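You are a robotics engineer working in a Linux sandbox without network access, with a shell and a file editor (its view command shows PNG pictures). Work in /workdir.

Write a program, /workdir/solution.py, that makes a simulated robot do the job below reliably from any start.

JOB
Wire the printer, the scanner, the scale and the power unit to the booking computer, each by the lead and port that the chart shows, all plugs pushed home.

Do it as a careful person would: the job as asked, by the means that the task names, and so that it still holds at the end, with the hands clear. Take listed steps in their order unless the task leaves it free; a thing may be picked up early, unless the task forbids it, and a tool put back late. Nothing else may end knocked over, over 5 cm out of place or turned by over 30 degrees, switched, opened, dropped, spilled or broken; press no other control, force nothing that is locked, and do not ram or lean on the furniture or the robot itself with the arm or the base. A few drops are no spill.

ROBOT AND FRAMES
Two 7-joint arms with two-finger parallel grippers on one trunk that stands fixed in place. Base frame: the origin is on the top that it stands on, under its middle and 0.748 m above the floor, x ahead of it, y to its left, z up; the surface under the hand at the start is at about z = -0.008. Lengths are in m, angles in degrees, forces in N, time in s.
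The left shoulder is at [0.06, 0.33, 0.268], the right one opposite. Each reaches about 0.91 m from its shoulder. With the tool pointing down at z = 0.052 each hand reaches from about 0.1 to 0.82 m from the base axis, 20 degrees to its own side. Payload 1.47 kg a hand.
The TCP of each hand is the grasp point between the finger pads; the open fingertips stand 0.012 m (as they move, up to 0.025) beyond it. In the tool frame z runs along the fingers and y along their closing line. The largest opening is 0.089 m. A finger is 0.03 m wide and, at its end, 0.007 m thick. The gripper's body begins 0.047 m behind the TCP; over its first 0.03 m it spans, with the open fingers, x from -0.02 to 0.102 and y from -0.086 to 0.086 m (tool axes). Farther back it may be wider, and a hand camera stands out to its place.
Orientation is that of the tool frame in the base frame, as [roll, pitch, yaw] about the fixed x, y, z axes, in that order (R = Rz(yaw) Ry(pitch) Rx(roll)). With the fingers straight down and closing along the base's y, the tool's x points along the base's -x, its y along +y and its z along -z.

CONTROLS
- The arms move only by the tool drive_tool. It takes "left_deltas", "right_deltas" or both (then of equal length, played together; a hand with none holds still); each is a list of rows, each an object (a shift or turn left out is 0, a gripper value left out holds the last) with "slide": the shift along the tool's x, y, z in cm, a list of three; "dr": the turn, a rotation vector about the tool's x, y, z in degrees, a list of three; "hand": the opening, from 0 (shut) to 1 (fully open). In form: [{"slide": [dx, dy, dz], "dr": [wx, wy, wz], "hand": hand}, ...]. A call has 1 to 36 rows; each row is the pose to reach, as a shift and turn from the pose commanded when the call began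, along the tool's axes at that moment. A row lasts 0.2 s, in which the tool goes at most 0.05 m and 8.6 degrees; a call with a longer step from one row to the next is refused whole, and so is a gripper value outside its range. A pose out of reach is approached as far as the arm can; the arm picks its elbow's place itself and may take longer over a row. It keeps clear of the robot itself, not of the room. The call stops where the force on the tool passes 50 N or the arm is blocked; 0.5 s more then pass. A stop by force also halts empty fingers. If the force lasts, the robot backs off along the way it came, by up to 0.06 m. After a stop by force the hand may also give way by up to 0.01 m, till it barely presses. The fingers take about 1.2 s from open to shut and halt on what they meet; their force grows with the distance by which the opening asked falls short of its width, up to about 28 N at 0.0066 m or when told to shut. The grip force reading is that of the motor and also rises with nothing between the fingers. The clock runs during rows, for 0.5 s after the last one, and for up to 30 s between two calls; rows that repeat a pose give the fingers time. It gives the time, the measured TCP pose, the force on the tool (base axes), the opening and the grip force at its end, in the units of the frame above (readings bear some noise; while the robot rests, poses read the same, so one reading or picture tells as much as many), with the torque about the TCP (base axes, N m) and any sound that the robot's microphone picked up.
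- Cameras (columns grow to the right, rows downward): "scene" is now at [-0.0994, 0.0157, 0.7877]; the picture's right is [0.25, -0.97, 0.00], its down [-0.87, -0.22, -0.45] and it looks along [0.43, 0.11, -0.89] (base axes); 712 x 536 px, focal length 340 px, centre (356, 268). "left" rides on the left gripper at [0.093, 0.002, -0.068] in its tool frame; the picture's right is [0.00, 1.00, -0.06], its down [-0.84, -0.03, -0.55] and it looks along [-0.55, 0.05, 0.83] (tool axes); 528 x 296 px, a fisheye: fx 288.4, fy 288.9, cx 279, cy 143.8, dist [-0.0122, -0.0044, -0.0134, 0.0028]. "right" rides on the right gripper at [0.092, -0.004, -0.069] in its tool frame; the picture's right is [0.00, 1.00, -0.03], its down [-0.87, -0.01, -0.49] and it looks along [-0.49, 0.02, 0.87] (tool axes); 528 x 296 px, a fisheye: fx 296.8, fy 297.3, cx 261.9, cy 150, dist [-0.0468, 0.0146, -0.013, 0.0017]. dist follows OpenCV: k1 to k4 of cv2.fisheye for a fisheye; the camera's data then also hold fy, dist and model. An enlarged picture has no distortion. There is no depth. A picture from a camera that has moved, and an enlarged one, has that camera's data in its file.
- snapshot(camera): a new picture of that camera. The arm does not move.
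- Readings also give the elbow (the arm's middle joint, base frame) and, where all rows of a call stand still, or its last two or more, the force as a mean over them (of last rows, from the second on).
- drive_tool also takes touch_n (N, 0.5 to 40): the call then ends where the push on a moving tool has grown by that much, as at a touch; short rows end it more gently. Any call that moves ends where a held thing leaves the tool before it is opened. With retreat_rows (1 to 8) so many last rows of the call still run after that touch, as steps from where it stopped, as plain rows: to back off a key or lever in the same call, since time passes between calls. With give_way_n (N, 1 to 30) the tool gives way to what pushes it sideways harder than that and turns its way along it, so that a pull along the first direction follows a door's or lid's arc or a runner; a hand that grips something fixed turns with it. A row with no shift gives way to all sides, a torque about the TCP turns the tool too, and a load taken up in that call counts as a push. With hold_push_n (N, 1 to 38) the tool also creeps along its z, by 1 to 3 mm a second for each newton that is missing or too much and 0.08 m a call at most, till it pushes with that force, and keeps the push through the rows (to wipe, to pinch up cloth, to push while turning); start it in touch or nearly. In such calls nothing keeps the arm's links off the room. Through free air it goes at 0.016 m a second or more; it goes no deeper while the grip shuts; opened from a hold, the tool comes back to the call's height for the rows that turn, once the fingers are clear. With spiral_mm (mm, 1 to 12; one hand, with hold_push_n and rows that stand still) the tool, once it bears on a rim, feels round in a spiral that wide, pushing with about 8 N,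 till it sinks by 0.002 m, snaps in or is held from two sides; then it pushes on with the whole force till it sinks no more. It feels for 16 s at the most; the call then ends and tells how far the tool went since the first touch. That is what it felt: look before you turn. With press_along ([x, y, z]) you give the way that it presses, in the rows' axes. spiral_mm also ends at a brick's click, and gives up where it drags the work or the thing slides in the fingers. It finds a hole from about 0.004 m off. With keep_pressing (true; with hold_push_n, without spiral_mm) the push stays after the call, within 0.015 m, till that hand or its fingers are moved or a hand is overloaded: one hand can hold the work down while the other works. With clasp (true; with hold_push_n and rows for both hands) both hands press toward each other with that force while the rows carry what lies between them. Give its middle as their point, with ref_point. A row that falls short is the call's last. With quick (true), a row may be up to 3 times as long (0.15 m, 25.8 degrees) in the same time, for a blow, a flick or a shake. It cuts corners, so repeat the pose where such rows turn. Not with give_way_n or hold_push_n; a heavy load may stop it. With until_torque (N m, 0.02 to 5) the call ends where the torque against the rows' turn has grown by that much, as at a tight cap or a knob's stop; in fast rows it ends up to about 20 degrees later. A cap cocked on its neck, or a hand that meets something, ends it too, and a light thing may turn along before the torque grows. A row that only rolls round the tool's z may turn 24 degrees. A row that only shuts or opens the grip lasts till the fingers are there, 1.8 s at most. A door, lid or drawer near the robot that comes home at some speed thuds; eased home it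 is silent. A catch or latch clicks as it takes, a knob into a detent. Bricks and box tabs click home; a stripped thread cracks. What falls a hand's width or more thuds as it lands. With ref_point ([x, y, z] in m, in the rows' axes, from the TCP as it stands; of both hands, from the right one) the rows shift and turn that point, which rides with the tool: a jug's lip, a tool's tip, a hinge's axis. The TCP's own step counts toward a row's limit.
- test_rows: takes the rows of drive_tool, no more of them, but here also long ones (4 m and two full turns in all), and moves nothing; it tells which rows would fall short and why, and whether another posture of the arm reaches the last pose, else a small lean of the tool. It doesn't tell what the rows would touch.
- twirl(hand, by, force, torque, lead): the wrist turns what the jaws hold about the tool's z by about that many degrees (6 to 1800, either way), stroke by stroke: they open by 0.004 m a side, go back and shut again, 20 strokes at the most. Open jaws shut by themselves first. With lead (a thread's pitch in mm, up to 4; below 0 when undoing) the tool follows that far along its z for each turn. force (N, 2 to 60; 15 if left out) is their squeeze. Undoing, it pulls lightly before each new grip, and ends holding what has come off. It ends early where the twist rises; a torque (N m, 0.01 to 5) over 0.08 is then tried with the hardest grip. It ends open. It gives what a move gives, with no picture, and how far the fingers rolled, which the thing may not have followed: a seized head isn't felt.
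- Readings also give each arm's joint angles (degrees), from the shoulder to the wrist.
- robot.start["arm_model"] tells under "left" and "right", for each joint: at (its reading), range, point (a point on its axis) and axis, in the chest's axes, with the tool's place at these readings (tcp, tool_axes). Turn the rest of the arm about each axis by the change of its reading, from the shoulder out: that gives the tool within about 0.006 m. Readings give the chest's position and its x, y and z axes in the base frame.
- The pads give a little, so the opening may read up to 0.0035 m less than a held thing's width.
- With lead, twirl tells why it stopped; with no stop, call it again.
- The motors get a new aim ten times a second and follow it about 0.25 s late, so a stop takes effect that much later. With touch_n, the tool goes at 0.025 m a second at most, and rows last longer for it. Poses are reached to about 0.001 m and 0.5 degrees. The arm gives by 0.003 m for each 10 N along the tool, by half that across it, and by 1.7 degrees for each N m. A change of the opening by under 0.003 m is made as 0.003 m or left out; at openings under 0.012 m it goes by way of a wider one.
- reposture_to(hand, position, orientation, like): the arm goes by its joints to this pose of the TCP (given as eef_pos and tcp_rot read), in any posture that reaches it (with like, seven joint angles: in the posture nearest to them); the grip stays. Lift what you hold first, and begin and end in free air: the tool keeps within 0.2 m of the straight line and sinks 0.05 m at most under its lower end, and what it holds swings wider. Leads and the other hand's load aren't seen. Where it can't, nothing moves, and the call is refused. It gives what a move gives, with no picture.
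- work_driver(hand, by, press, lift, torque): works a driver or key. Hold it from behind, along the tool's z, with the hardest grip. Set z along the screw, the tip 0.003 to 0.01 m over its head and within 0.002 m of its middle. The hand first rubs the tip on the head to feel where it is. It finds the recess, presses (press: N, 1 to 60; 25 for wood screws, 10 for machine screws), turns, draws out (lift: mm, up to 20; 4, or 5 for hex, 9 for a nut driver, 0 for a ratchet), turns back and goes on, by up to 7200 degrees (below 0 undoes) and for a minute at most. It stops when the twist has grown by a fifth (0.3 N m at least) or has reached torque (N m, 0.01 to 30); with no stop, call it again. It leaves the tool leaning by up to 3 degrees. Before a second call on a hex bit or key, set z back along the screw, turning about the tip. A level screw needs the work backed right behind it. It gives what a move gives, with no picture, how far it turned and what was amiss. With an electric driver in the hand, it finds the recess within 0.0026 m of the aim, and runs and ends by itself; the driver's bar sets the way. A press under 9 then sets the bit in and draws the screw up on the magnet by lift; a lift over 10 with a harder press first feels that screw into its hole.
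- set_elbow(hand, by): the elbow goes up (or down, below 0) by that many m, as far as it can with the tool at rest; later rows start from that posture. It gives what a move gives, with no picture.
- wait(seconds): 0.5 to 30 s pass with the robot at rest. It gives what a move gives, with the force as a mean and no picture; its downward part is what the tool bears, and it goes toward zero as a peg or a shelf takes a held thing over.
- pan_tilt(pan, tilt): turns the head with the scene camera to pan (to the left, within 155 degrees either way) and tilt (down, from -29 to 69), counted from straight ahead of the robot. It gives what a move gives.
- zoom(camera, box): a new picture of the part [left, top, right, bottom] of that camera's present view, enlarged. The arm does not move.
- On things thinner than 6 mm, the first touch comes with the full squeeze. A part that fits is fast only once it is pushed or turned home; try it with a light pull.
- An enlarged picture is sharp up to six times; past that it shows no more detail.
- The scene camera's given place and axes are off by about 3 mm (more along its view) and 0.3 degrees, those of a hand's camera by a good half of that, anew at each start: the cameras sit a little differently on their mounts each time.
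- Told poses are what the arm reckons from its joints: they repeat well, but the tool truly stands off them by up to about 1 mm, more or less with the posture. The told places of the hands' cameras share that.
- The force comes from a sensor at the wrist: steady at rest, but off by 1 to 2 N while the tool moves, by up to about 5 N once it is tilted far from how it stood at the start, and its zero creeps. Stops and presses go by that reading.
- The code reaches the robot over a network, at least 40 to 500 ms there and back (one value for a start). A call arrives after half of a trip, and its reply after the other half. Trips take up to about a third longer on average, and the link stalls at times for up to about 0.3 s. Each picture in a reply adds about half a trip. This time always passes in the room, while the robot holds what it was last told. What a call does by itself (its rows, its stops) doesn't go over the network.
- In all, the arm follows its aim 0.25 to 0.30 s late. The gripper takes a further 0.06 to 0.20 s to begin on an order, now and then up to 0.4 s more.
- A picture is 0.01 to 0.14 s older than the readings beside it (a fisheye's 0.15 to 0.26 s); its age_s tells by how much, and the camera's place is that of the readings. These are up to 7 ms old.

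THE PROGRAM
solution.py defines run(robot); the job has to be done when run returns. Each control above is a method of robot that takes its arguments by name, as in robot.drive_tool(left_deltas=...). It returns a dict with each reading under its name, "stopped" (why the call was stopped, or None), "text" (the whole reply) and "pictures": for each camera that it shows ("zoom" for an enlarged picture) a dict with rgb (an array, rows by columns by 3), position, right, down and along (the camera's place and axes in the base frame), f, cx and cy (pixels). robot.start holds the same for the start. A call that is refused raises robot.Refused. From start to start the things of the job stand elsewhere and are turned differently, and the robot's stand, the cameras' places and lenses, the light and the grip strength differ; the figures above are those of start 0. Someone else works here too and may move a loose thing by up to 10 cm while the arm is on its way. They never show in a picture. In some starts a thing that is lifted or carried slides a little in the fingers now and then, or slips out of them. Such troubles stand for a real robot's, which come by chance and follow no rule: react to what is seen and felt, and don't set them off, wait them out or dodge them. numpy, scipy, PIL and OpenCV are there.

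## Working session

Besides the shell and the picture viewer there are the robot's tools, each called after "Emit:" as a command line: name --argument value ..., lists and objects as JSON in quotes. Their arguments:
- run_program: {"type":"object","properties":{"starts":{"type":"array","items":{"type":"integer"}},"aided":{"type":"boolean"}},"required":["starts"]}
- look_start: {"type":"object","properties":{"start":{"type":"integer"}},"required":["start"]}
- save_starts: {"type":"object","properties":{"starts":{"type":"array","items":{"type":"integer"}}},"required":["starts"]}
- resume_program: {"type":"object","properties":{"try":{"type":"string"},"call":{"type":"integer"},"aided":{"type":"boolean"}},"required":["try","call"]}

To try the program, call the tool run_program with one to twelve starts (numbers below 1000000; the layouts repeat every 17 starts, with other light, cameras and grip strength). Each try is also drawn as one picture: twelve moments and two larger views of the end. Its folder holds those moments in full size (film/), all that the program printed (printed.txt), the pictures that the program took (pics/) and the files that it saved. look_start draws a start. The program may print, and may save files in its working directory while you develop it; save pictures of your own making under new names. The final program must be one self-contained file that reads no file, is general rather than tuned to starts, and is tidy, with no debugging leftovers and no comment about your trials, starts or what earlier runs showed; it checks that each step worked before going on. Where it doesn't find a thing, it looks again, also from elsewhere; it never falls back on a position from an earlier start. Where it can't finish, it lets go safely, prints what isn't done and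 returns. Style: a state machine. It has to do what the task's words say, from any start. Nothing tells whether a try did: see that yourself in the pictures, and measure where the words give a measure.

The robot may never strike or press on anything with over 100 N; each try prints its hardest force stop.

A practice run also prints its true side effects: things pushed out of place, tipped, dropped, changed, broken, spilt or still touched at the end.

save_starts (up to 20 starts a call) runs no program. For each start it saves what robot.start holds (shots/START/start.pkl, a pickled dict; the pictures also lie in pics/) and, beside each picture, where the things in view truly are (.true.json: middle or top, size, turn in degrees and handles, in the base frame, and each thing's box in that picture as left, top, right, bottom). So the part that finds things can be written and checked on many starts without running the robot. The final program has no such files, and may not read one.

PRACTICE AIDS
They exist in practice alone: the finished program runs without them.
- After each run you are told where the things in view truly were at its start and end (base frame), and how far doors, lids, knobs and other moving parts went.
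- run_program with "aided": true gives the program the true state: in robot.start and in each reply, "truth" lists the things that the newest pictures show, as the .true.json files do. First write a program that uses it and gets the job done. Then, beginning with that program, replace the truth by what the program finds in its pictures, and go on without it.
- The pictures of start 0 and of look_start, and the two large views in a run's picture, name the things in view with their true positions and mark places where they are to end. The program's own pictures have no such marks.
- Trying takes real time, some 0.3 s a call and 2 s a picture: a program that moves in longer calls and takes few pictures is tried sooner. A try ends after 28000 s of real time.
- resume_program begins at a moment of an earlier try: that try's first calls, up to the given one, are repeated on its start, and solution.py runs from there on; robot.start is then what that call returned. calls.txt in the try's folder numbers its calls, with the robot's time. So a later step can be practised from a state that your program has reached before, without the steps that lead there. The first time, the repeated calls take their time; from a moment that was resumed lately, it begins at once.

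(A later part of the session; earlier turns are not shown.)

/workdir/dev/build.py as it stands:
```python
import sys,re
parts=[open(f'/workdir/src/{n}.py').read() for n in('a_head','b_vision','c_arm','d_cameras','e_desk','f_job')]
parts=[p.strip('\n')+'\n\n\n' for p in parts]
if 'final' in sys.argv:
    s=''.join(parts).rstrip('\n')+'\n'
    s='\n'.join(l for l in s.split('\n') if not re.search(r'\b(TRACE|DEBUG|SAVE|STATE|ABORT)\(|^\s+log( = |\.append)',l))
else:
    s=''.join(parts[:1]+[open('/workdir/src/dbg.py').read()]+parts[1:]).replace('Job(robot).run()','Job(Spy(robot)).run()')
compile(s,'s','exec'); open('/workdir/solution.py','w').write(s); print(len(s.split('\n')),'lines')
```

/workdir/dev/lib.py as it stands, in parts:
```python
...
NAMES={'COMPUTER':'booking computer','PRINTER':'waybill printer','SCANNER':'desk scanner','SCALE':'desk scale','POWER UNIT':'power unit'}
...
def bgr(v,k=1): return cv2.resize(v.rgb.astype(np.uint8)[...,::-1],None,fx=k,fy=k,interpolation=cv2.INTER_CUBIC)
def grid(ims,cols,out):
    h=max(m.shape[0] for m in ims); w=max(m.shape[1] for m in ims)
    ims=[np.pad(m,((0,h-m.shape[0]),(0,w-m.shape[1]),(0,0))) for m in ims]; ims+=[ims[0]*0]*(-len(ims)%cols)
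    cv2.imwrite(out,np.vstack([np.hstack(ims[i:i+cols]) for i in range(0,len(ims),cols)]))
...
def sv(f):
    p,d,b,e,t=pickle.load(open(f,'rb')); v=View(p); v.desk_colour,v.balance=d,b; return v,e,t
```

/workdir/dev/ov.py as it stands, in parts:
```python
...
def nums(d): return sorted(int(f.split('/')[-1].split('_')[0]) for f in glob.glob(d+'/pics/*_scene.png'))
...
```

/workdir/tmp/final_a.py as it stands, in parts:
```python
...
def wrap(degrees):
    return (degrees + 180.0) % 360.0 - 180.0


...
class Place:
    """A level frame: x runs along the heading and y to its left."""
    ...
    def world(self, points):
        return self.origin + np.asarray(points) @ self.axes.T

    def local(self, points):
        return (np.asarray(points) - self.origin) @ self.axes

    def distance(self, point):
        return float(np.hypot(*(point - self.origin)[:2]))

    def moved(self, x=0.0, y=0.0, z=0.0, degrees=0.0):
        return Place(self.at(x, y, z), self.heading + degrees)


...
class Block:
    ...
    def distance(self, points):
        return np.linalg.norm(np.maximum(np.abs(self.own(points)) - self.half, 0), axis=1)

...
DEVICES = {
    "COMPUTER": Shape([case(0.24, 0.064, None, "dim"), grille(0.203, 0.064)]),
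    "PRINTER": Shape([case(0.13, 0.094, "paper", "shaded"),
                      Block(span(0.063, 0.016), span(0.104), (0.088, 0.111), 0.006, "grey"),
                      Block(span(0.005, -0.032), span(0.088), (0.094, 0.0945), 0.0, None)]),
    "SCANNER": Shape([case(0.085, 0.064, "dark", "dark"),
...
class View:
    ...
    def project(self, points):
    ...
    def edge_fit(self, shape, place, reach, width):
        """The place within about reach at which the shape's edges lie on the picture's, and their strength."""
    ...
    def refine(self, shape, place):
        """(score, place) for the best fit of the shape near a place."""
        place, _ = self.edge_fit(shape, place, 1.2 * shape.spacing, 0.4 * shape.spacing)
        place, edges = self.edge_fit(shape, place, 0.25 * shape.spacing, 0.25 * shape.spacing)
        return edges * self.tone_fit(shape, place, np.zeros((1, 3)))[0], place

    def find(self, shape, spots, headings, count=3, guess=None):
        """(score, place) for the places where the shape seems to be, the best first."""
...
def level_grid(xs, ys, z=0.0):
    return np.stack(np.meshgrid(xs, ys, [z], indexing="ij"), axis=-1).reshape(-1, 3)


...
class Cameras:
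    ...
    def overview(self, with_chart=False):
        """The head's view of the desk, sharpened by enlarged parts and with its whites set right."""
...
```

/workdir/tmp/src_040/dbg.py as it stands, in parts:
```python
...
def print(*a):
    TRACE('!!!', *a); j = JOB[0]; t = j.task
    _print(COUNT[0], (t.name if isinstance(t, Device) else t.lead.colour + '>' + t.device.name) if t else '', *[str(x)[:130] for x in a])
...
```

View /workdir/tmp/a.png

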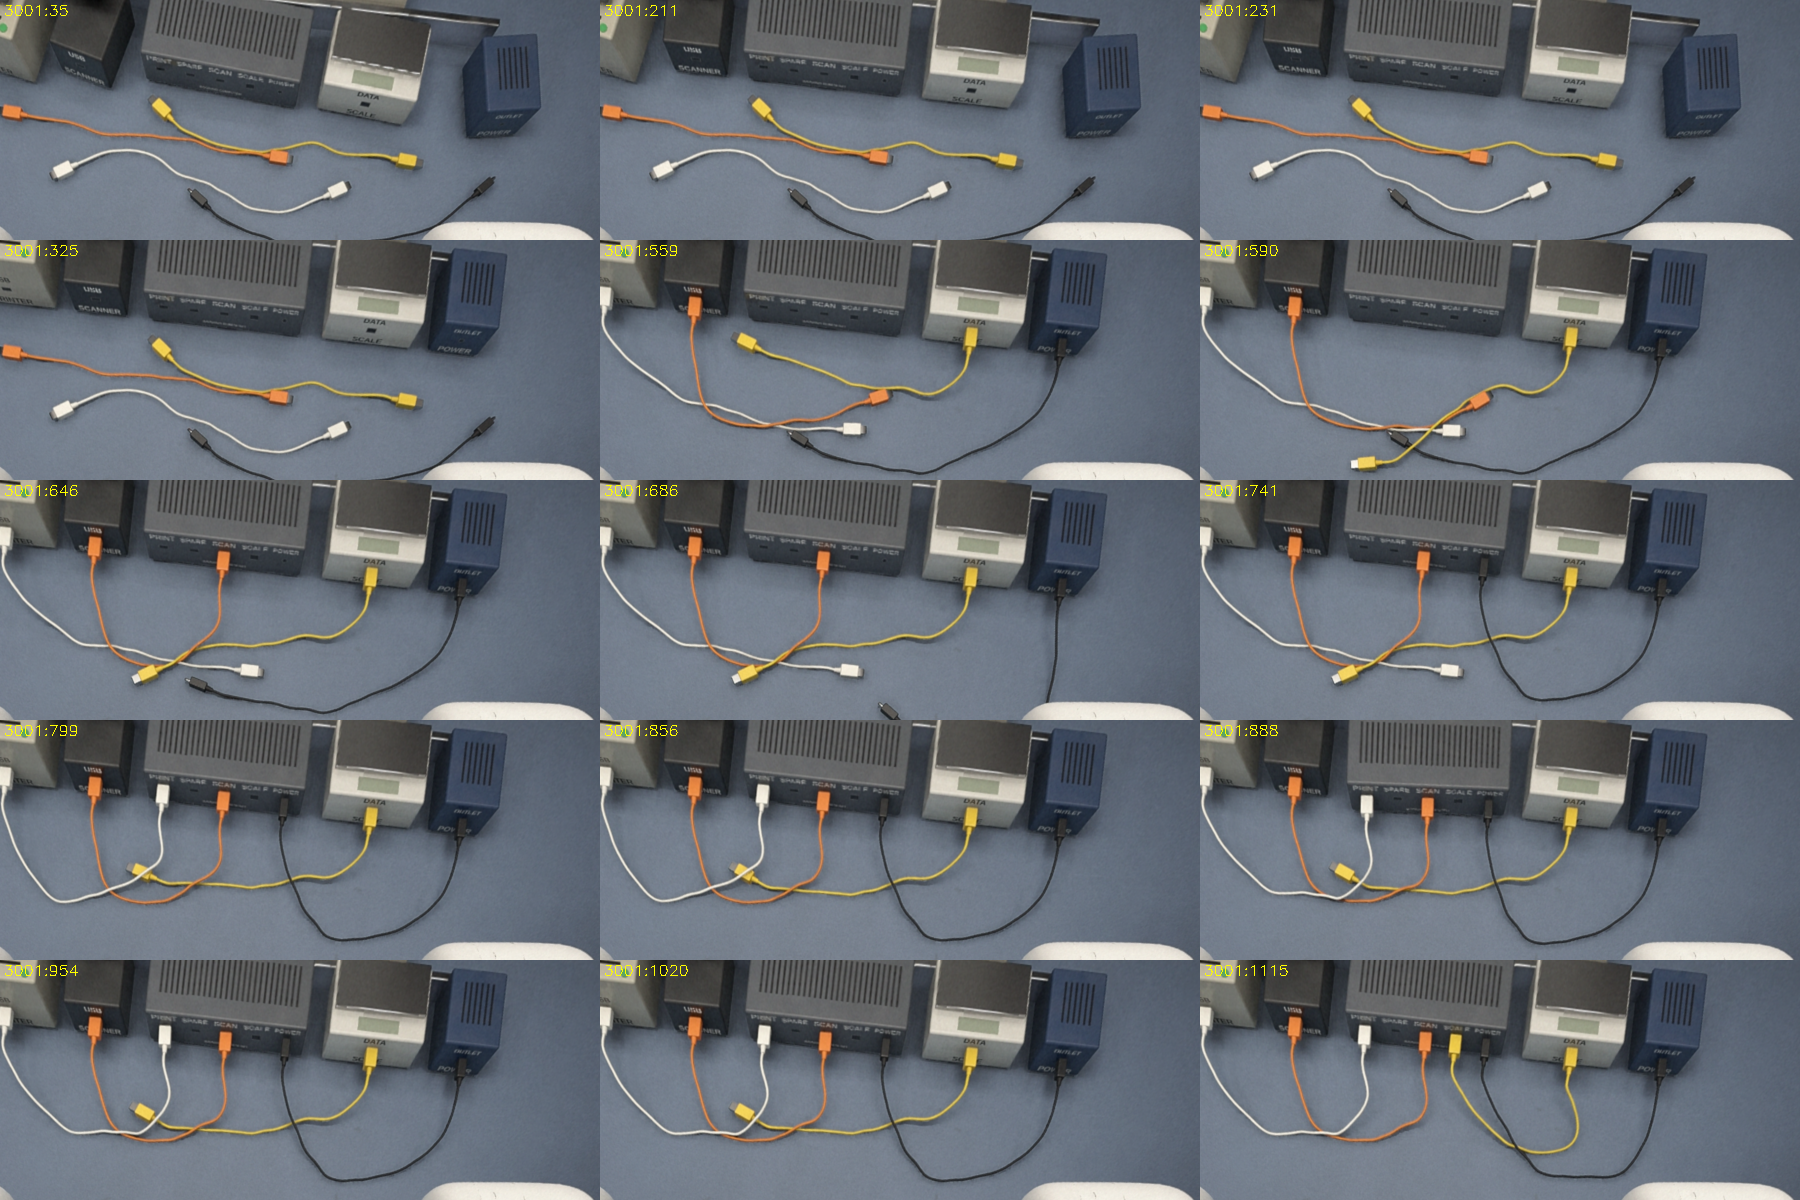

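```bash
cd /workdir && python dev/build.py
```

```text
1913 lines
```

Emit:
run_program --starts '[3001]' --aided true

```text
start 3001: the program ran to its end; ended at 1508 s after 827 calls; force stops 0; side effects: none; picture: runs/042_start3001/film.png
truly, at the start (base frame, m): white lead middle [0.282, 0.031, 0.003]; white plug middle [0.297, 0.246, 0.005], turned 26.0 degrees; white plug middle [0.267, -0.184, 0.005], turned -155.0 degrees; orange lead middle [0.353, 0.117, 0.003]; orange plug middle [0.387, 0.326, 0.005], turned -9.0 degrees; orange plug middle [0.319, -0.092, 0.005], turned 172.0 degrees; yellow lead middle [0.337, -0.094, 0.003]; yellow plug middle [0.393, 0.092, 0.007], turned -44.0 degrees; yellow plug middle [0.312, -0.295, 0.007], turned 169.0 degrees; black lead middle [0.202, -0.193, 0.003]; black plug middle [0.253, 0.033, 0.006], turned -42.0 degrees; black plug middle [0.274, -0.416, 0.006], turned -138.0 degrees; desk scanner middle [0.492, 0.192, 0.083], turned -111.0 degrees; desk scale middle [0.438, -0.23, 0.035], turned -101.0 degrees; booking computer middle [0.473, -0.011, 0.032], turned -101.0 degrees; waybill printer middle [0.507, 0.336, 0.055], turned -108.0 degrees
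truly, at the end (base frame, m): white lead middle [0.329, 0.218, 0.017]; white plug middle [0.45, 0.323, 0.036], turned -96.0 degrees; white plug middle [0.424, 0.087, 0.036], turned -96.0 degrees; orange lead middle [0.324, 0.105, 0.017]; orange plug middle [0.435, 0.188, 0.036], turned -96.0 degrees; orange plug middle [0.414, -0.005, 0.035], turned -96.0 degrees; yellow lead middle [0.302, -0.131, 0.018]; yellow plug middle [0.411, -0.05, 0.036], turned -98.0 degrees; yellow plug middle [0.392, -0.228, 0.036], turned -96.0 degrees; black lead middle [0.278, -0.219, 0.016]; black plug middle [0.405, -0.096, 0.036], turned -96.0 degrees; black plug middle [0.376, -0.363, 0.036], turned -96.0 degrees
173 PRINTER lift_device: the left arm was stopped: stopped in row 3 (left hand): the force on the tool changed by as much as was asked; the co
192 PRINTER lift_device: the left arm was stopped: stopped in row 3 (left hand): the force on the tool changed by as much as was asked; the co
699 BLACK>COMPUTER aim_plug: the plug's tip does not meet the front where it should
827  All plugs are home.
```

```bash
cd /workdir; awk '/^15[0-9] t|^16[0-9] t/{p=1} /^2[3-9][0-9] t/{p=0} p' runs/042_start3001/log.txt | cut -c1-190 | head -40; N=2500 python dev/lg.py 042 3001 300 900; cat tmp/t17.py; ls runs/042_start3001/*.pkl | xargs -n1 basename | tr '\n' ' '
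```

```text
159 t300 find_ports SCANNER
   port 0.67 [ 0.   0.4 -3.2]
161 t302 lift_device PRINTER
   begin left 0 0.48 [-87.   1.  87. 110.  -1.  70.  72.]
   look [ 2.3 -2.6] 1.3
   !!! lift_device: the left arm was stopped: stopped in row 3 (left hand): the force on the tool changed by as much as was asked; the commanded pose now lies on the row's line, as far along
173 t325 recover PRINTER
176 t329 choose 
183 t335 lift_device PRINTER
   begin left 0 0.11 [-48.   0.  47. 110.  -0.  70.  72.]
   look [ 2.3 -5.2] 0.2
   !!! lift_device: the left arm was stopped: stopped in row 3 (left hand): the force on the tool changed by as much as was asked; the commanded pose now lies on the row's line, as far along
192 t364 recover PRINTER
195 t368 choose 
202 t374 lift_device PRINTER
   begin left 0 0.0 [  3.  -2.  -4. 113.  -0.  70.  72.]
   look [-3.1 -2.4] -0.4
221 t416 seat_device PRINTER
   begin left 0 0.81 [-66. -26.  58. 122.  22.  74. 156.]
   look [-2.2 -1.6] 0.4
   press 2.7:-0/0/-1 5.0:0/-0/-0 5.0:8/-0/4 5.2:15/-0/8 7.1:14/1/4 7.1:22/-1/7 7.1:28/-1/10
   seated PRINTER [ -0.1 328.4   0. ] -6.22
== 3001 (layout 9) 
312 O>SCANN: ok | moved SCANNER [1.7 0.1 0] 2.2 | 
346 Y>SCALE: R2 ok | 
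405 B>POWER: R2f ahead -9 tips 1.2 | ok | 
469 W>PRINT: L1 ok | 
524 Y>COMPU: SHIFT R0 hold 49 (180, -14) jam [-220 90] 66 | ahead 0.0 tips 4.7 | gap 0.0187 | gap 0.0187 | 
555 O>COMPU: R0 ok | 
612 Y>COMPU: L0 ok | 
673 B>COMPU: L0 plug 0.2 [-8 -4] -1 T[9 3 -0.5] 5.6 90 | ahead None tips 5.2 | out 13.1 | !plug's tip does not meet front where it should | 
713 W>COMPU: R0 ok | 
770 B>COMPU: R1 ahead 6 tips 1.1 | ok | !!!! All plugs are home. |  827 t1506
import sys,pickle; sys.path.insert(0,'/workdir/dev')
from lib2 import *
ims=[]; import os; TONE=os.environ.get('T','red')
for f in sys.argv[1:]:
    pic,dc,bal,(name,o,h),truth=pickle.load(open(f,'rb'))
    v=View(pic); v.desk_colour=dc; v.balance=bal
    g=Place(o,h); steps=np.arange(-0.1,0.101,0.01); sh=DEVICES[name]
    found=v.find(sh,g.world(level_grid(steps,steps)),h+np.arange(-24,25,12),guess=g)
    print(f,[(round(s,2),(g.local(p.origin)[:2]*1000).round()) for s,p in found])
    im=v.rgb.astype(np.uint8)[...,::-1].copy()
    for (s,p),c in zip(found,[(0,0,255),(0,255,0),(255,0,0)]):
        for pts,_,_ in sh.edges(p.local(v.eye)):
            for u,w in zip(*v.project(p.world(pts))): cv2.circle(im,(int(u),int(w)),1,c,-1)
    ims+=[im,cv2.cvtColor(np.uint8(255*v.likeness(TONE)),cv2.COLOR_GRAY2BGR)]
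grid(ims,2,'/workdir/tmp/a.png')
0012_calib.pkl 0021_calib.pkl 0034_device.pkl 0093_device.pkl 0121_device.pkl 0143_device.pkl 0168_device.pkl 0187_device.pkl 0206_device.pkl 0227_device.pkl 0248_device.pkl 0267_device.pkl 0293_plug.pkl 0302_held.pkl 0317_aim.pkl 0350_plug.pkl 0359_held.pkl 0374_aim.pkl 0413_plug.pkl 0424_held.pkl 0438_aim.pkl 0473_plug.pkl 0482_held.pkl 0497_aim.pkl 0528_plug.pkl 0537_held.pkl 0559_plug.pkl 0568_held.pkl 0583_aim.pkl 0616_plug.pkl 0625_held.pkl 0640_aim.pkl 0677_plug.pkl 0686_held.pkl 0699_aim.pkl 0717_plug.pkl 0726_held.pkl 0741_aim.pkl 0774_plug.pkl 0785_held.pkl 0800_aim.pkl 
```

```bash
cd /workdir && sed -n '165,176p;186,193p;204,212p' runs/042_start3001/calls.txt | awk '{printf "%s %s %s; ", $1,$2,$4}'; cat > solution.py <<'EOF'
def show(r): print({k[5:]:r[k] for k in r if k.startswith('left_') and k[5:] in ('eef_pos','tcp_rot','ft_force','joint angles','moment')}, r['time_s'], (r.get('stopped') or '')[:60])
def run(robot):
    show(robot.start)
    r=robot.drive_tool(left_deltas=[{"slide":[0,0,z]} for z in (2,4,4)],touch_n=8); show(r)
    robot.snapshot(camera='left')
    r=robot.drive_tool(left_deltas=[{"slide":[0,0,-z]} for z in (2,4,4)]); show(r)
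EOF
```

```text
165 312.5 reposture_to; 166 312.9 test_rows; 167 314.6 drive_tool; 168 314.9 snapshot; 169 316.9 drive_tool; 170 319.0 drive_tool; 171 320.5 drive_tool; 172 322.0 drive_tool; 173 324.6 drive_tool; 174 326.3 drive_tool; 175 327.6 drive_tool; 176 329.3 drive_tool; 186 353.3 drive_tool; 187 353.7 snapshot; 188 355.8 drive_tool; 189 357.9 drive_tool; 190 359.4 drive_tool; 191 360.9 drive_tool; 192 363.6 drive_tool; 193 365.3 drive_tool; 204 384.5 test_rows; 205 386.2 drive_tool; 206 386.6 snapshot; 207 388.5 drive_tool; 208 390.6 drive_tool; 209 392.1 drive_tool; 210 393.6 drive_tool; 211 396.3 drive_tool; 212 398.8 drive_tool; 
```

Emit:
resume_program --try "042_start3001" --call 172

```text
start 3001: the program ran to its end; ended at 327 s after 3 calls; force stops 0; side effects: none; picture: runs/043_start3001/film.png
truly, at the start (base frame, m): white lead middle [0.282, 0.031, 0.003]; white plug middle [0.297, 0.246, 0.005], turned 26.0 degrees; white plug middle [0.267, -0.184, 0.005], turned -155.0 degrees; orange lead middle [0.353, 0.117, 0.003]; orange plug middle [0.387, 0.326, 0.005], turned -9.0 degrees; orange plug middle [0.319, -0.092, 0.005], turned 172.0 degrees; yellow lead middle [0.337, -0.094, 0.003]; yellow plug middle [0.393, 0.092, 0.007], turned -44.0 degrees; yellow plug middle [0.312, -0.295, 0.007], turned 169.0 degrees; black lead middle [0.202, -0.193, 0.003]; black plug middle [0.253, 0.033, 0.006], turned -42.0 degrees; black plug middle [0.274, -0.416, 0.006], turned -138.0 degrees; desk scanner middle [0.492, 0.192, 0.083], turned -111.0 degrees; desk scale middle [0.438, -0.23, 0.035], turned -101.0 degrees; booking computer middle [0.473, -0.011, 0.032], turned -101.0 degrees; waybill printer middle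 [0.507, 0.336, 0.055], turned -108.0 degrees
truly, at the end (base frame, m): white lead middle [0.282, 0.031, 0.003]; white plug middle [0.297, 0.246, 0.005], turned 26.0 degrees; white plug middle [0.267, -0.184, 0.005], turned -155.0 degrees; orange lead middle [0.353, 0.117, 0.003]; orange plug middle [0.387, 0.326, 0.005], turned -9.0 degrees; orange plug middle [0.319, -0.092, 0.005], turned 172.0 degrees; yellow lead middle [0.337, -0.094, 0.003]; yellow plug middle [0.393, 0.092, 0.007], turned -44.0 degrees; yellow plug middle [0.312, -0.295, 0.007], turned 169.0 degrees; black lead middle [0.202, -0.193, 0.003]; black plug middle [0.253, 0.033, 0.006], turned -42.0 degrees; black plug middle [0.274, -0.416, 0.006], turned -138.0 degrees; waybill printer middle [0.507, 0.336, 0.055], turned -108.0 degrees; desk scanner middle [0.505, 0.181, 0.083], turned -96.0 degrees; booking computer middle [0.484, -0.012, 0.032], turned -96.0 degrees; wiring chart middle [0.631, -0.081, 0.132], turned -96.0 degrees
{'eef_pos': [0.5377, 0.328, 0.1569], 'tcp_rot': [180.0, 0.0, 73.0], 'ft_force': [0.2, 0.0, 0.5], 'moment': [0.01, 0.03, 0.0], 'joint angles': [-65.6, 16.6, 69.4, 121.1, -19.1, 54.4, 87.4]} 322.0 
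{'eef_pos': [0.5378, 0.3279, 0.1231], 'tcp_rot': [-179.8, 0.0, 73.1], 'ft_force': [-0.5, 0.1, 1.5], 'moment': [0.08, 0.1, 0.01], 'joint angles': [-60.2, 20.4, 63.5, 122.8, -24.0, 50.5, 90.7]} 324.6 stopped in row 3 (left hand): the force on the tool changed 
{'eef_pos': [0.5377, 0.3277, 0.1632], 'tcp_rot': [-180.0, 0.0, 73.0], 'ft_force': [-0.1, -0.2, 0.3], 'moment': [0.05, -0.01, 0.0], 'joint angles': [-65.0, 14.8, 68.5, 120.8, -16.9, 54.9, 85.8]} 326.6
```

```bash
cd /workdir && ls runs/043_start3001/film runs/043_start3001/pics | tr '\n' ' '; python - <<'EOF'
import sys; sys.path.insert(0,'/workdir/dev')
from lib2 import *
d='/workdir/runs/042_start3001'; v,m=overview(d,nums(d)[3]); c,r=v.project(np.array([0.55,0.33,0.1])); c,r=int(c),int(r)
ims=[v.rgb[max(r-200,0):r+150,max(c-250,0):c+250,::-1].astype(np.uint8), cv2.imread(sorted(glob.glob('/workdir/runs/043_start3001/pics/*left.png'))[-1]), bgr(sv(d+'/0168_device.pkl')[0])]
grid(ims,3,'/workdir/tmp/a.png')
EOF
```

```text
runs/043_start3001/film: 00_0s.png 01_31s.png 02_49s.png 03_83s.png 04_103s.png 05_122s.png 06_143s.png 07_168s.png 08_200s.png 09_237s.png 10_280s.png 11_327s.png  runs/043_start3001/pics: 207_left.json 207_left.png 
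```

View /workdir/tmp/a.png

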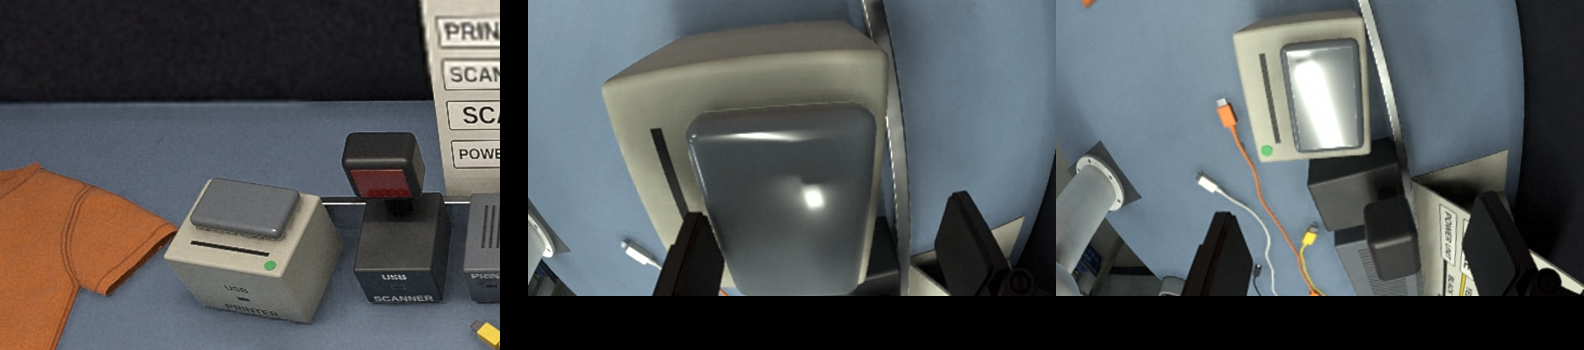

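```bash
cd /workdir && cat > dev/evdev.py <<'EOF'
# evaluates look_at_device variants on saved close-ups
import sys; sys.path.insert(0,'/workdir/dev')
from lib2 import *
from multiprocessing import Pool
cv2.setNumThreads(1)
def old(v,sh,g):
    steps=np.arange(-0.1,0.101,0.01)
    found=v.find(sh,g.world(level_grid(steps,steps)),g.heading+np.arange(-24,25,12))+[v.refine(sh,g)]
    return max(found,key=lambda it:it[0]*(1.5 if g.distance(it[1].origin)<0.03 else 1))
def new(v,sh,g,first):
    found=[first]+[v.refine(sh,first[1].moved(*s)) for s in 0.014*np.array([(1,0),(-1,0),(0,1),(0,-1)])]
    return max(found,key=lambda it:it[0]*(1.5 if g.distance(it[1].origin)<0.03 else 1))
def one(f):
    v,(name,o,h),T=sv(f); t=[t for t in T or [] if t['name']==NAMES[name]]
    if not t: return None
    tp=Place(np.array([*t[0]['centre'][:2],o[2]]),h+wrap(2*(t[0]['yaw']+90-h))/2); g=Place(o,h); sh=DEVICES[name]; out=[]
    a=old(v,sh,g)
    for s,p in (a,new(v,sh,g,a),v.refine(sh,tp)):
        p,e=v.edge_fit(sh,p,0.001,0.001); out.append((round(float(s),2),round(float(e),2),(tp.local(p.origin)[:2]*1000).round().tolist()))
    return f[14:],name,out
fs=sorted(glob.glob('/workdir/runs/0[234]*/*_device.pkl'))
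R=[r for r in Pool(2).map(one,fs) if r]; print(len(R))
for r in R:
    if max(np.abs(o[2]).max() for o in r[2][:2])>5 or r[2][1][0]<0.14: print(*r)
EOF
time timeout 570 python dev/evdev.py
```

```text
322
023_start28/0519_device.pkl SCANNER [(0.24, 0.41, [-9.0, -4.0]), (0.24, 0.41, [-9.0, -3.0]), (0.24, 0.38, [-9.0, 3.0])]
042_start3001/0168_device.pkl PRINTER [(0.27, 0.44, [16.0, 3.0]), (0.35, 0.6, [-2.0, 1.0]), (0.39, 0.62, [-2.0, 2.0])]
042_start3001/0187_device.pkl PRINTER [(0.27, 0.44, [16.0, 2.0]), (0.34, 0.62, [-2.0, 2.0]), (0.34, 0.62, [-2.0, 2.0])]
real	1m38.412s
user	3m5.783s
sys	0m1.460s
```

```bash
cd /workdir && ls && wc -l src/*.py && cat src/a_head.py
```

```text
dev
pics
runs
shots
solution.py
src
start0
tmp
    86 src/a_head.py
   465 src/b_vision.py
   266 src/c_arm.py
    68 src/d_cameras.py
    41 src/dbg.py
   381 src/e_desk.py
   598 src/f_job.py
    19 src/t_common.py
    19 src/t_quick.py
  1943 total
"""Wires the printer, scanner, scale and power unit to the booking computer as the chart shows."""
import itertools
from contextlib import suppress
from dataclasses import dataclass, replace
from functools import cached_property, lru_cache

import cv2
import numpy as np
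from PIL import Image, ImageDraw, ImageFont
from scipy.optimize import linear_sum_assignment, minimize
from scipy.sparse.csgraph import dijkstra, minimum_spanning_tree
from scipy.spatial.transform import Rotation

# ---------------------------------------------------------------- geometry

UP = np.array([0.0, 0.0, 1.0])
FINGERS_DOWN = np.diag([-1.0, 1.0, -1.0])


class StepFailed(Exception):
    """A step did not have the effect that it should have."""


def turn(axis, degrees):
    c, s = np.cos(np.radians(degrees)), np.sin(np.radians(degrees))
    i, j = {"x": (1, 2), "y": (2, 0), "z": (0, 1)}[axis]
    matrix = np.eye(3)
    matrix[i, i], matrix[i, j], matrix[j, i], matrix[j, j] = c, -s, s, c
    return matrix


def tool(heading, lean=0.0):
    """Tool axes with the fingers down and the hand's camera looking along the heading."""
    return turn("z", heading) @ turn("y", -lean) @ FINGERS_DOWN


def wrap(degrees):
    return (degrees + 180.0) % 360.0 - 180.0


def bearing(vector):
    return float(np.degrees(np.arctan2(vector[1], vector[0])))


def rotation_vector(matrix):
    return Rotation.from_matrix(matrix).as_rotvec(degrees=True)


def rotation_matrix(vector):
    return Rotation.from_rotvec(vector, degrees=True).as_matrix()


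def poses_between(start, goal, step, turn_step):
    """Evenly spaced (position, axes) pairs after start, up to and with goal."""
    twist = rotation_vector(start[1].T @ goal[1])
    shift = goal[0] - start[0]
    count = int(np.ceil(max(np.linalg.norm(shift) / step, np.linalg.norm(twist) / turn_step, 1)))
    return [(start[0] + shift * k / count, start[1] @ rotation_matrix(twist * k / count))
            for k in range(1, count + 1)]


@dataclass(eq=False)
class Place:
    """A level frame: x runs along the heading and y to its left."""
    origin: np.ndarray
    heading: float

    @property
    def axes(self):
        return turn("z", self.heading)

    def at(self, x=0.0, y=0.0, z=0.0):
        return self.origin + self.axes @ (x, y, z)

    def world(self, points):
        return self.origin + np.asarray(points) @ self.axes.T

    def local(self, points):
        return (np.asarray(points) - self.origin) @ self.axes

    def distance(self, point):
        return float(np.hypot(*(point - self.origin)[:2]))

    def moved(self, x=0.0, y=0.0, z=0.0, degrees=0.0):
        return Place(self.at(x, y, z), self.heading + degrees)
```

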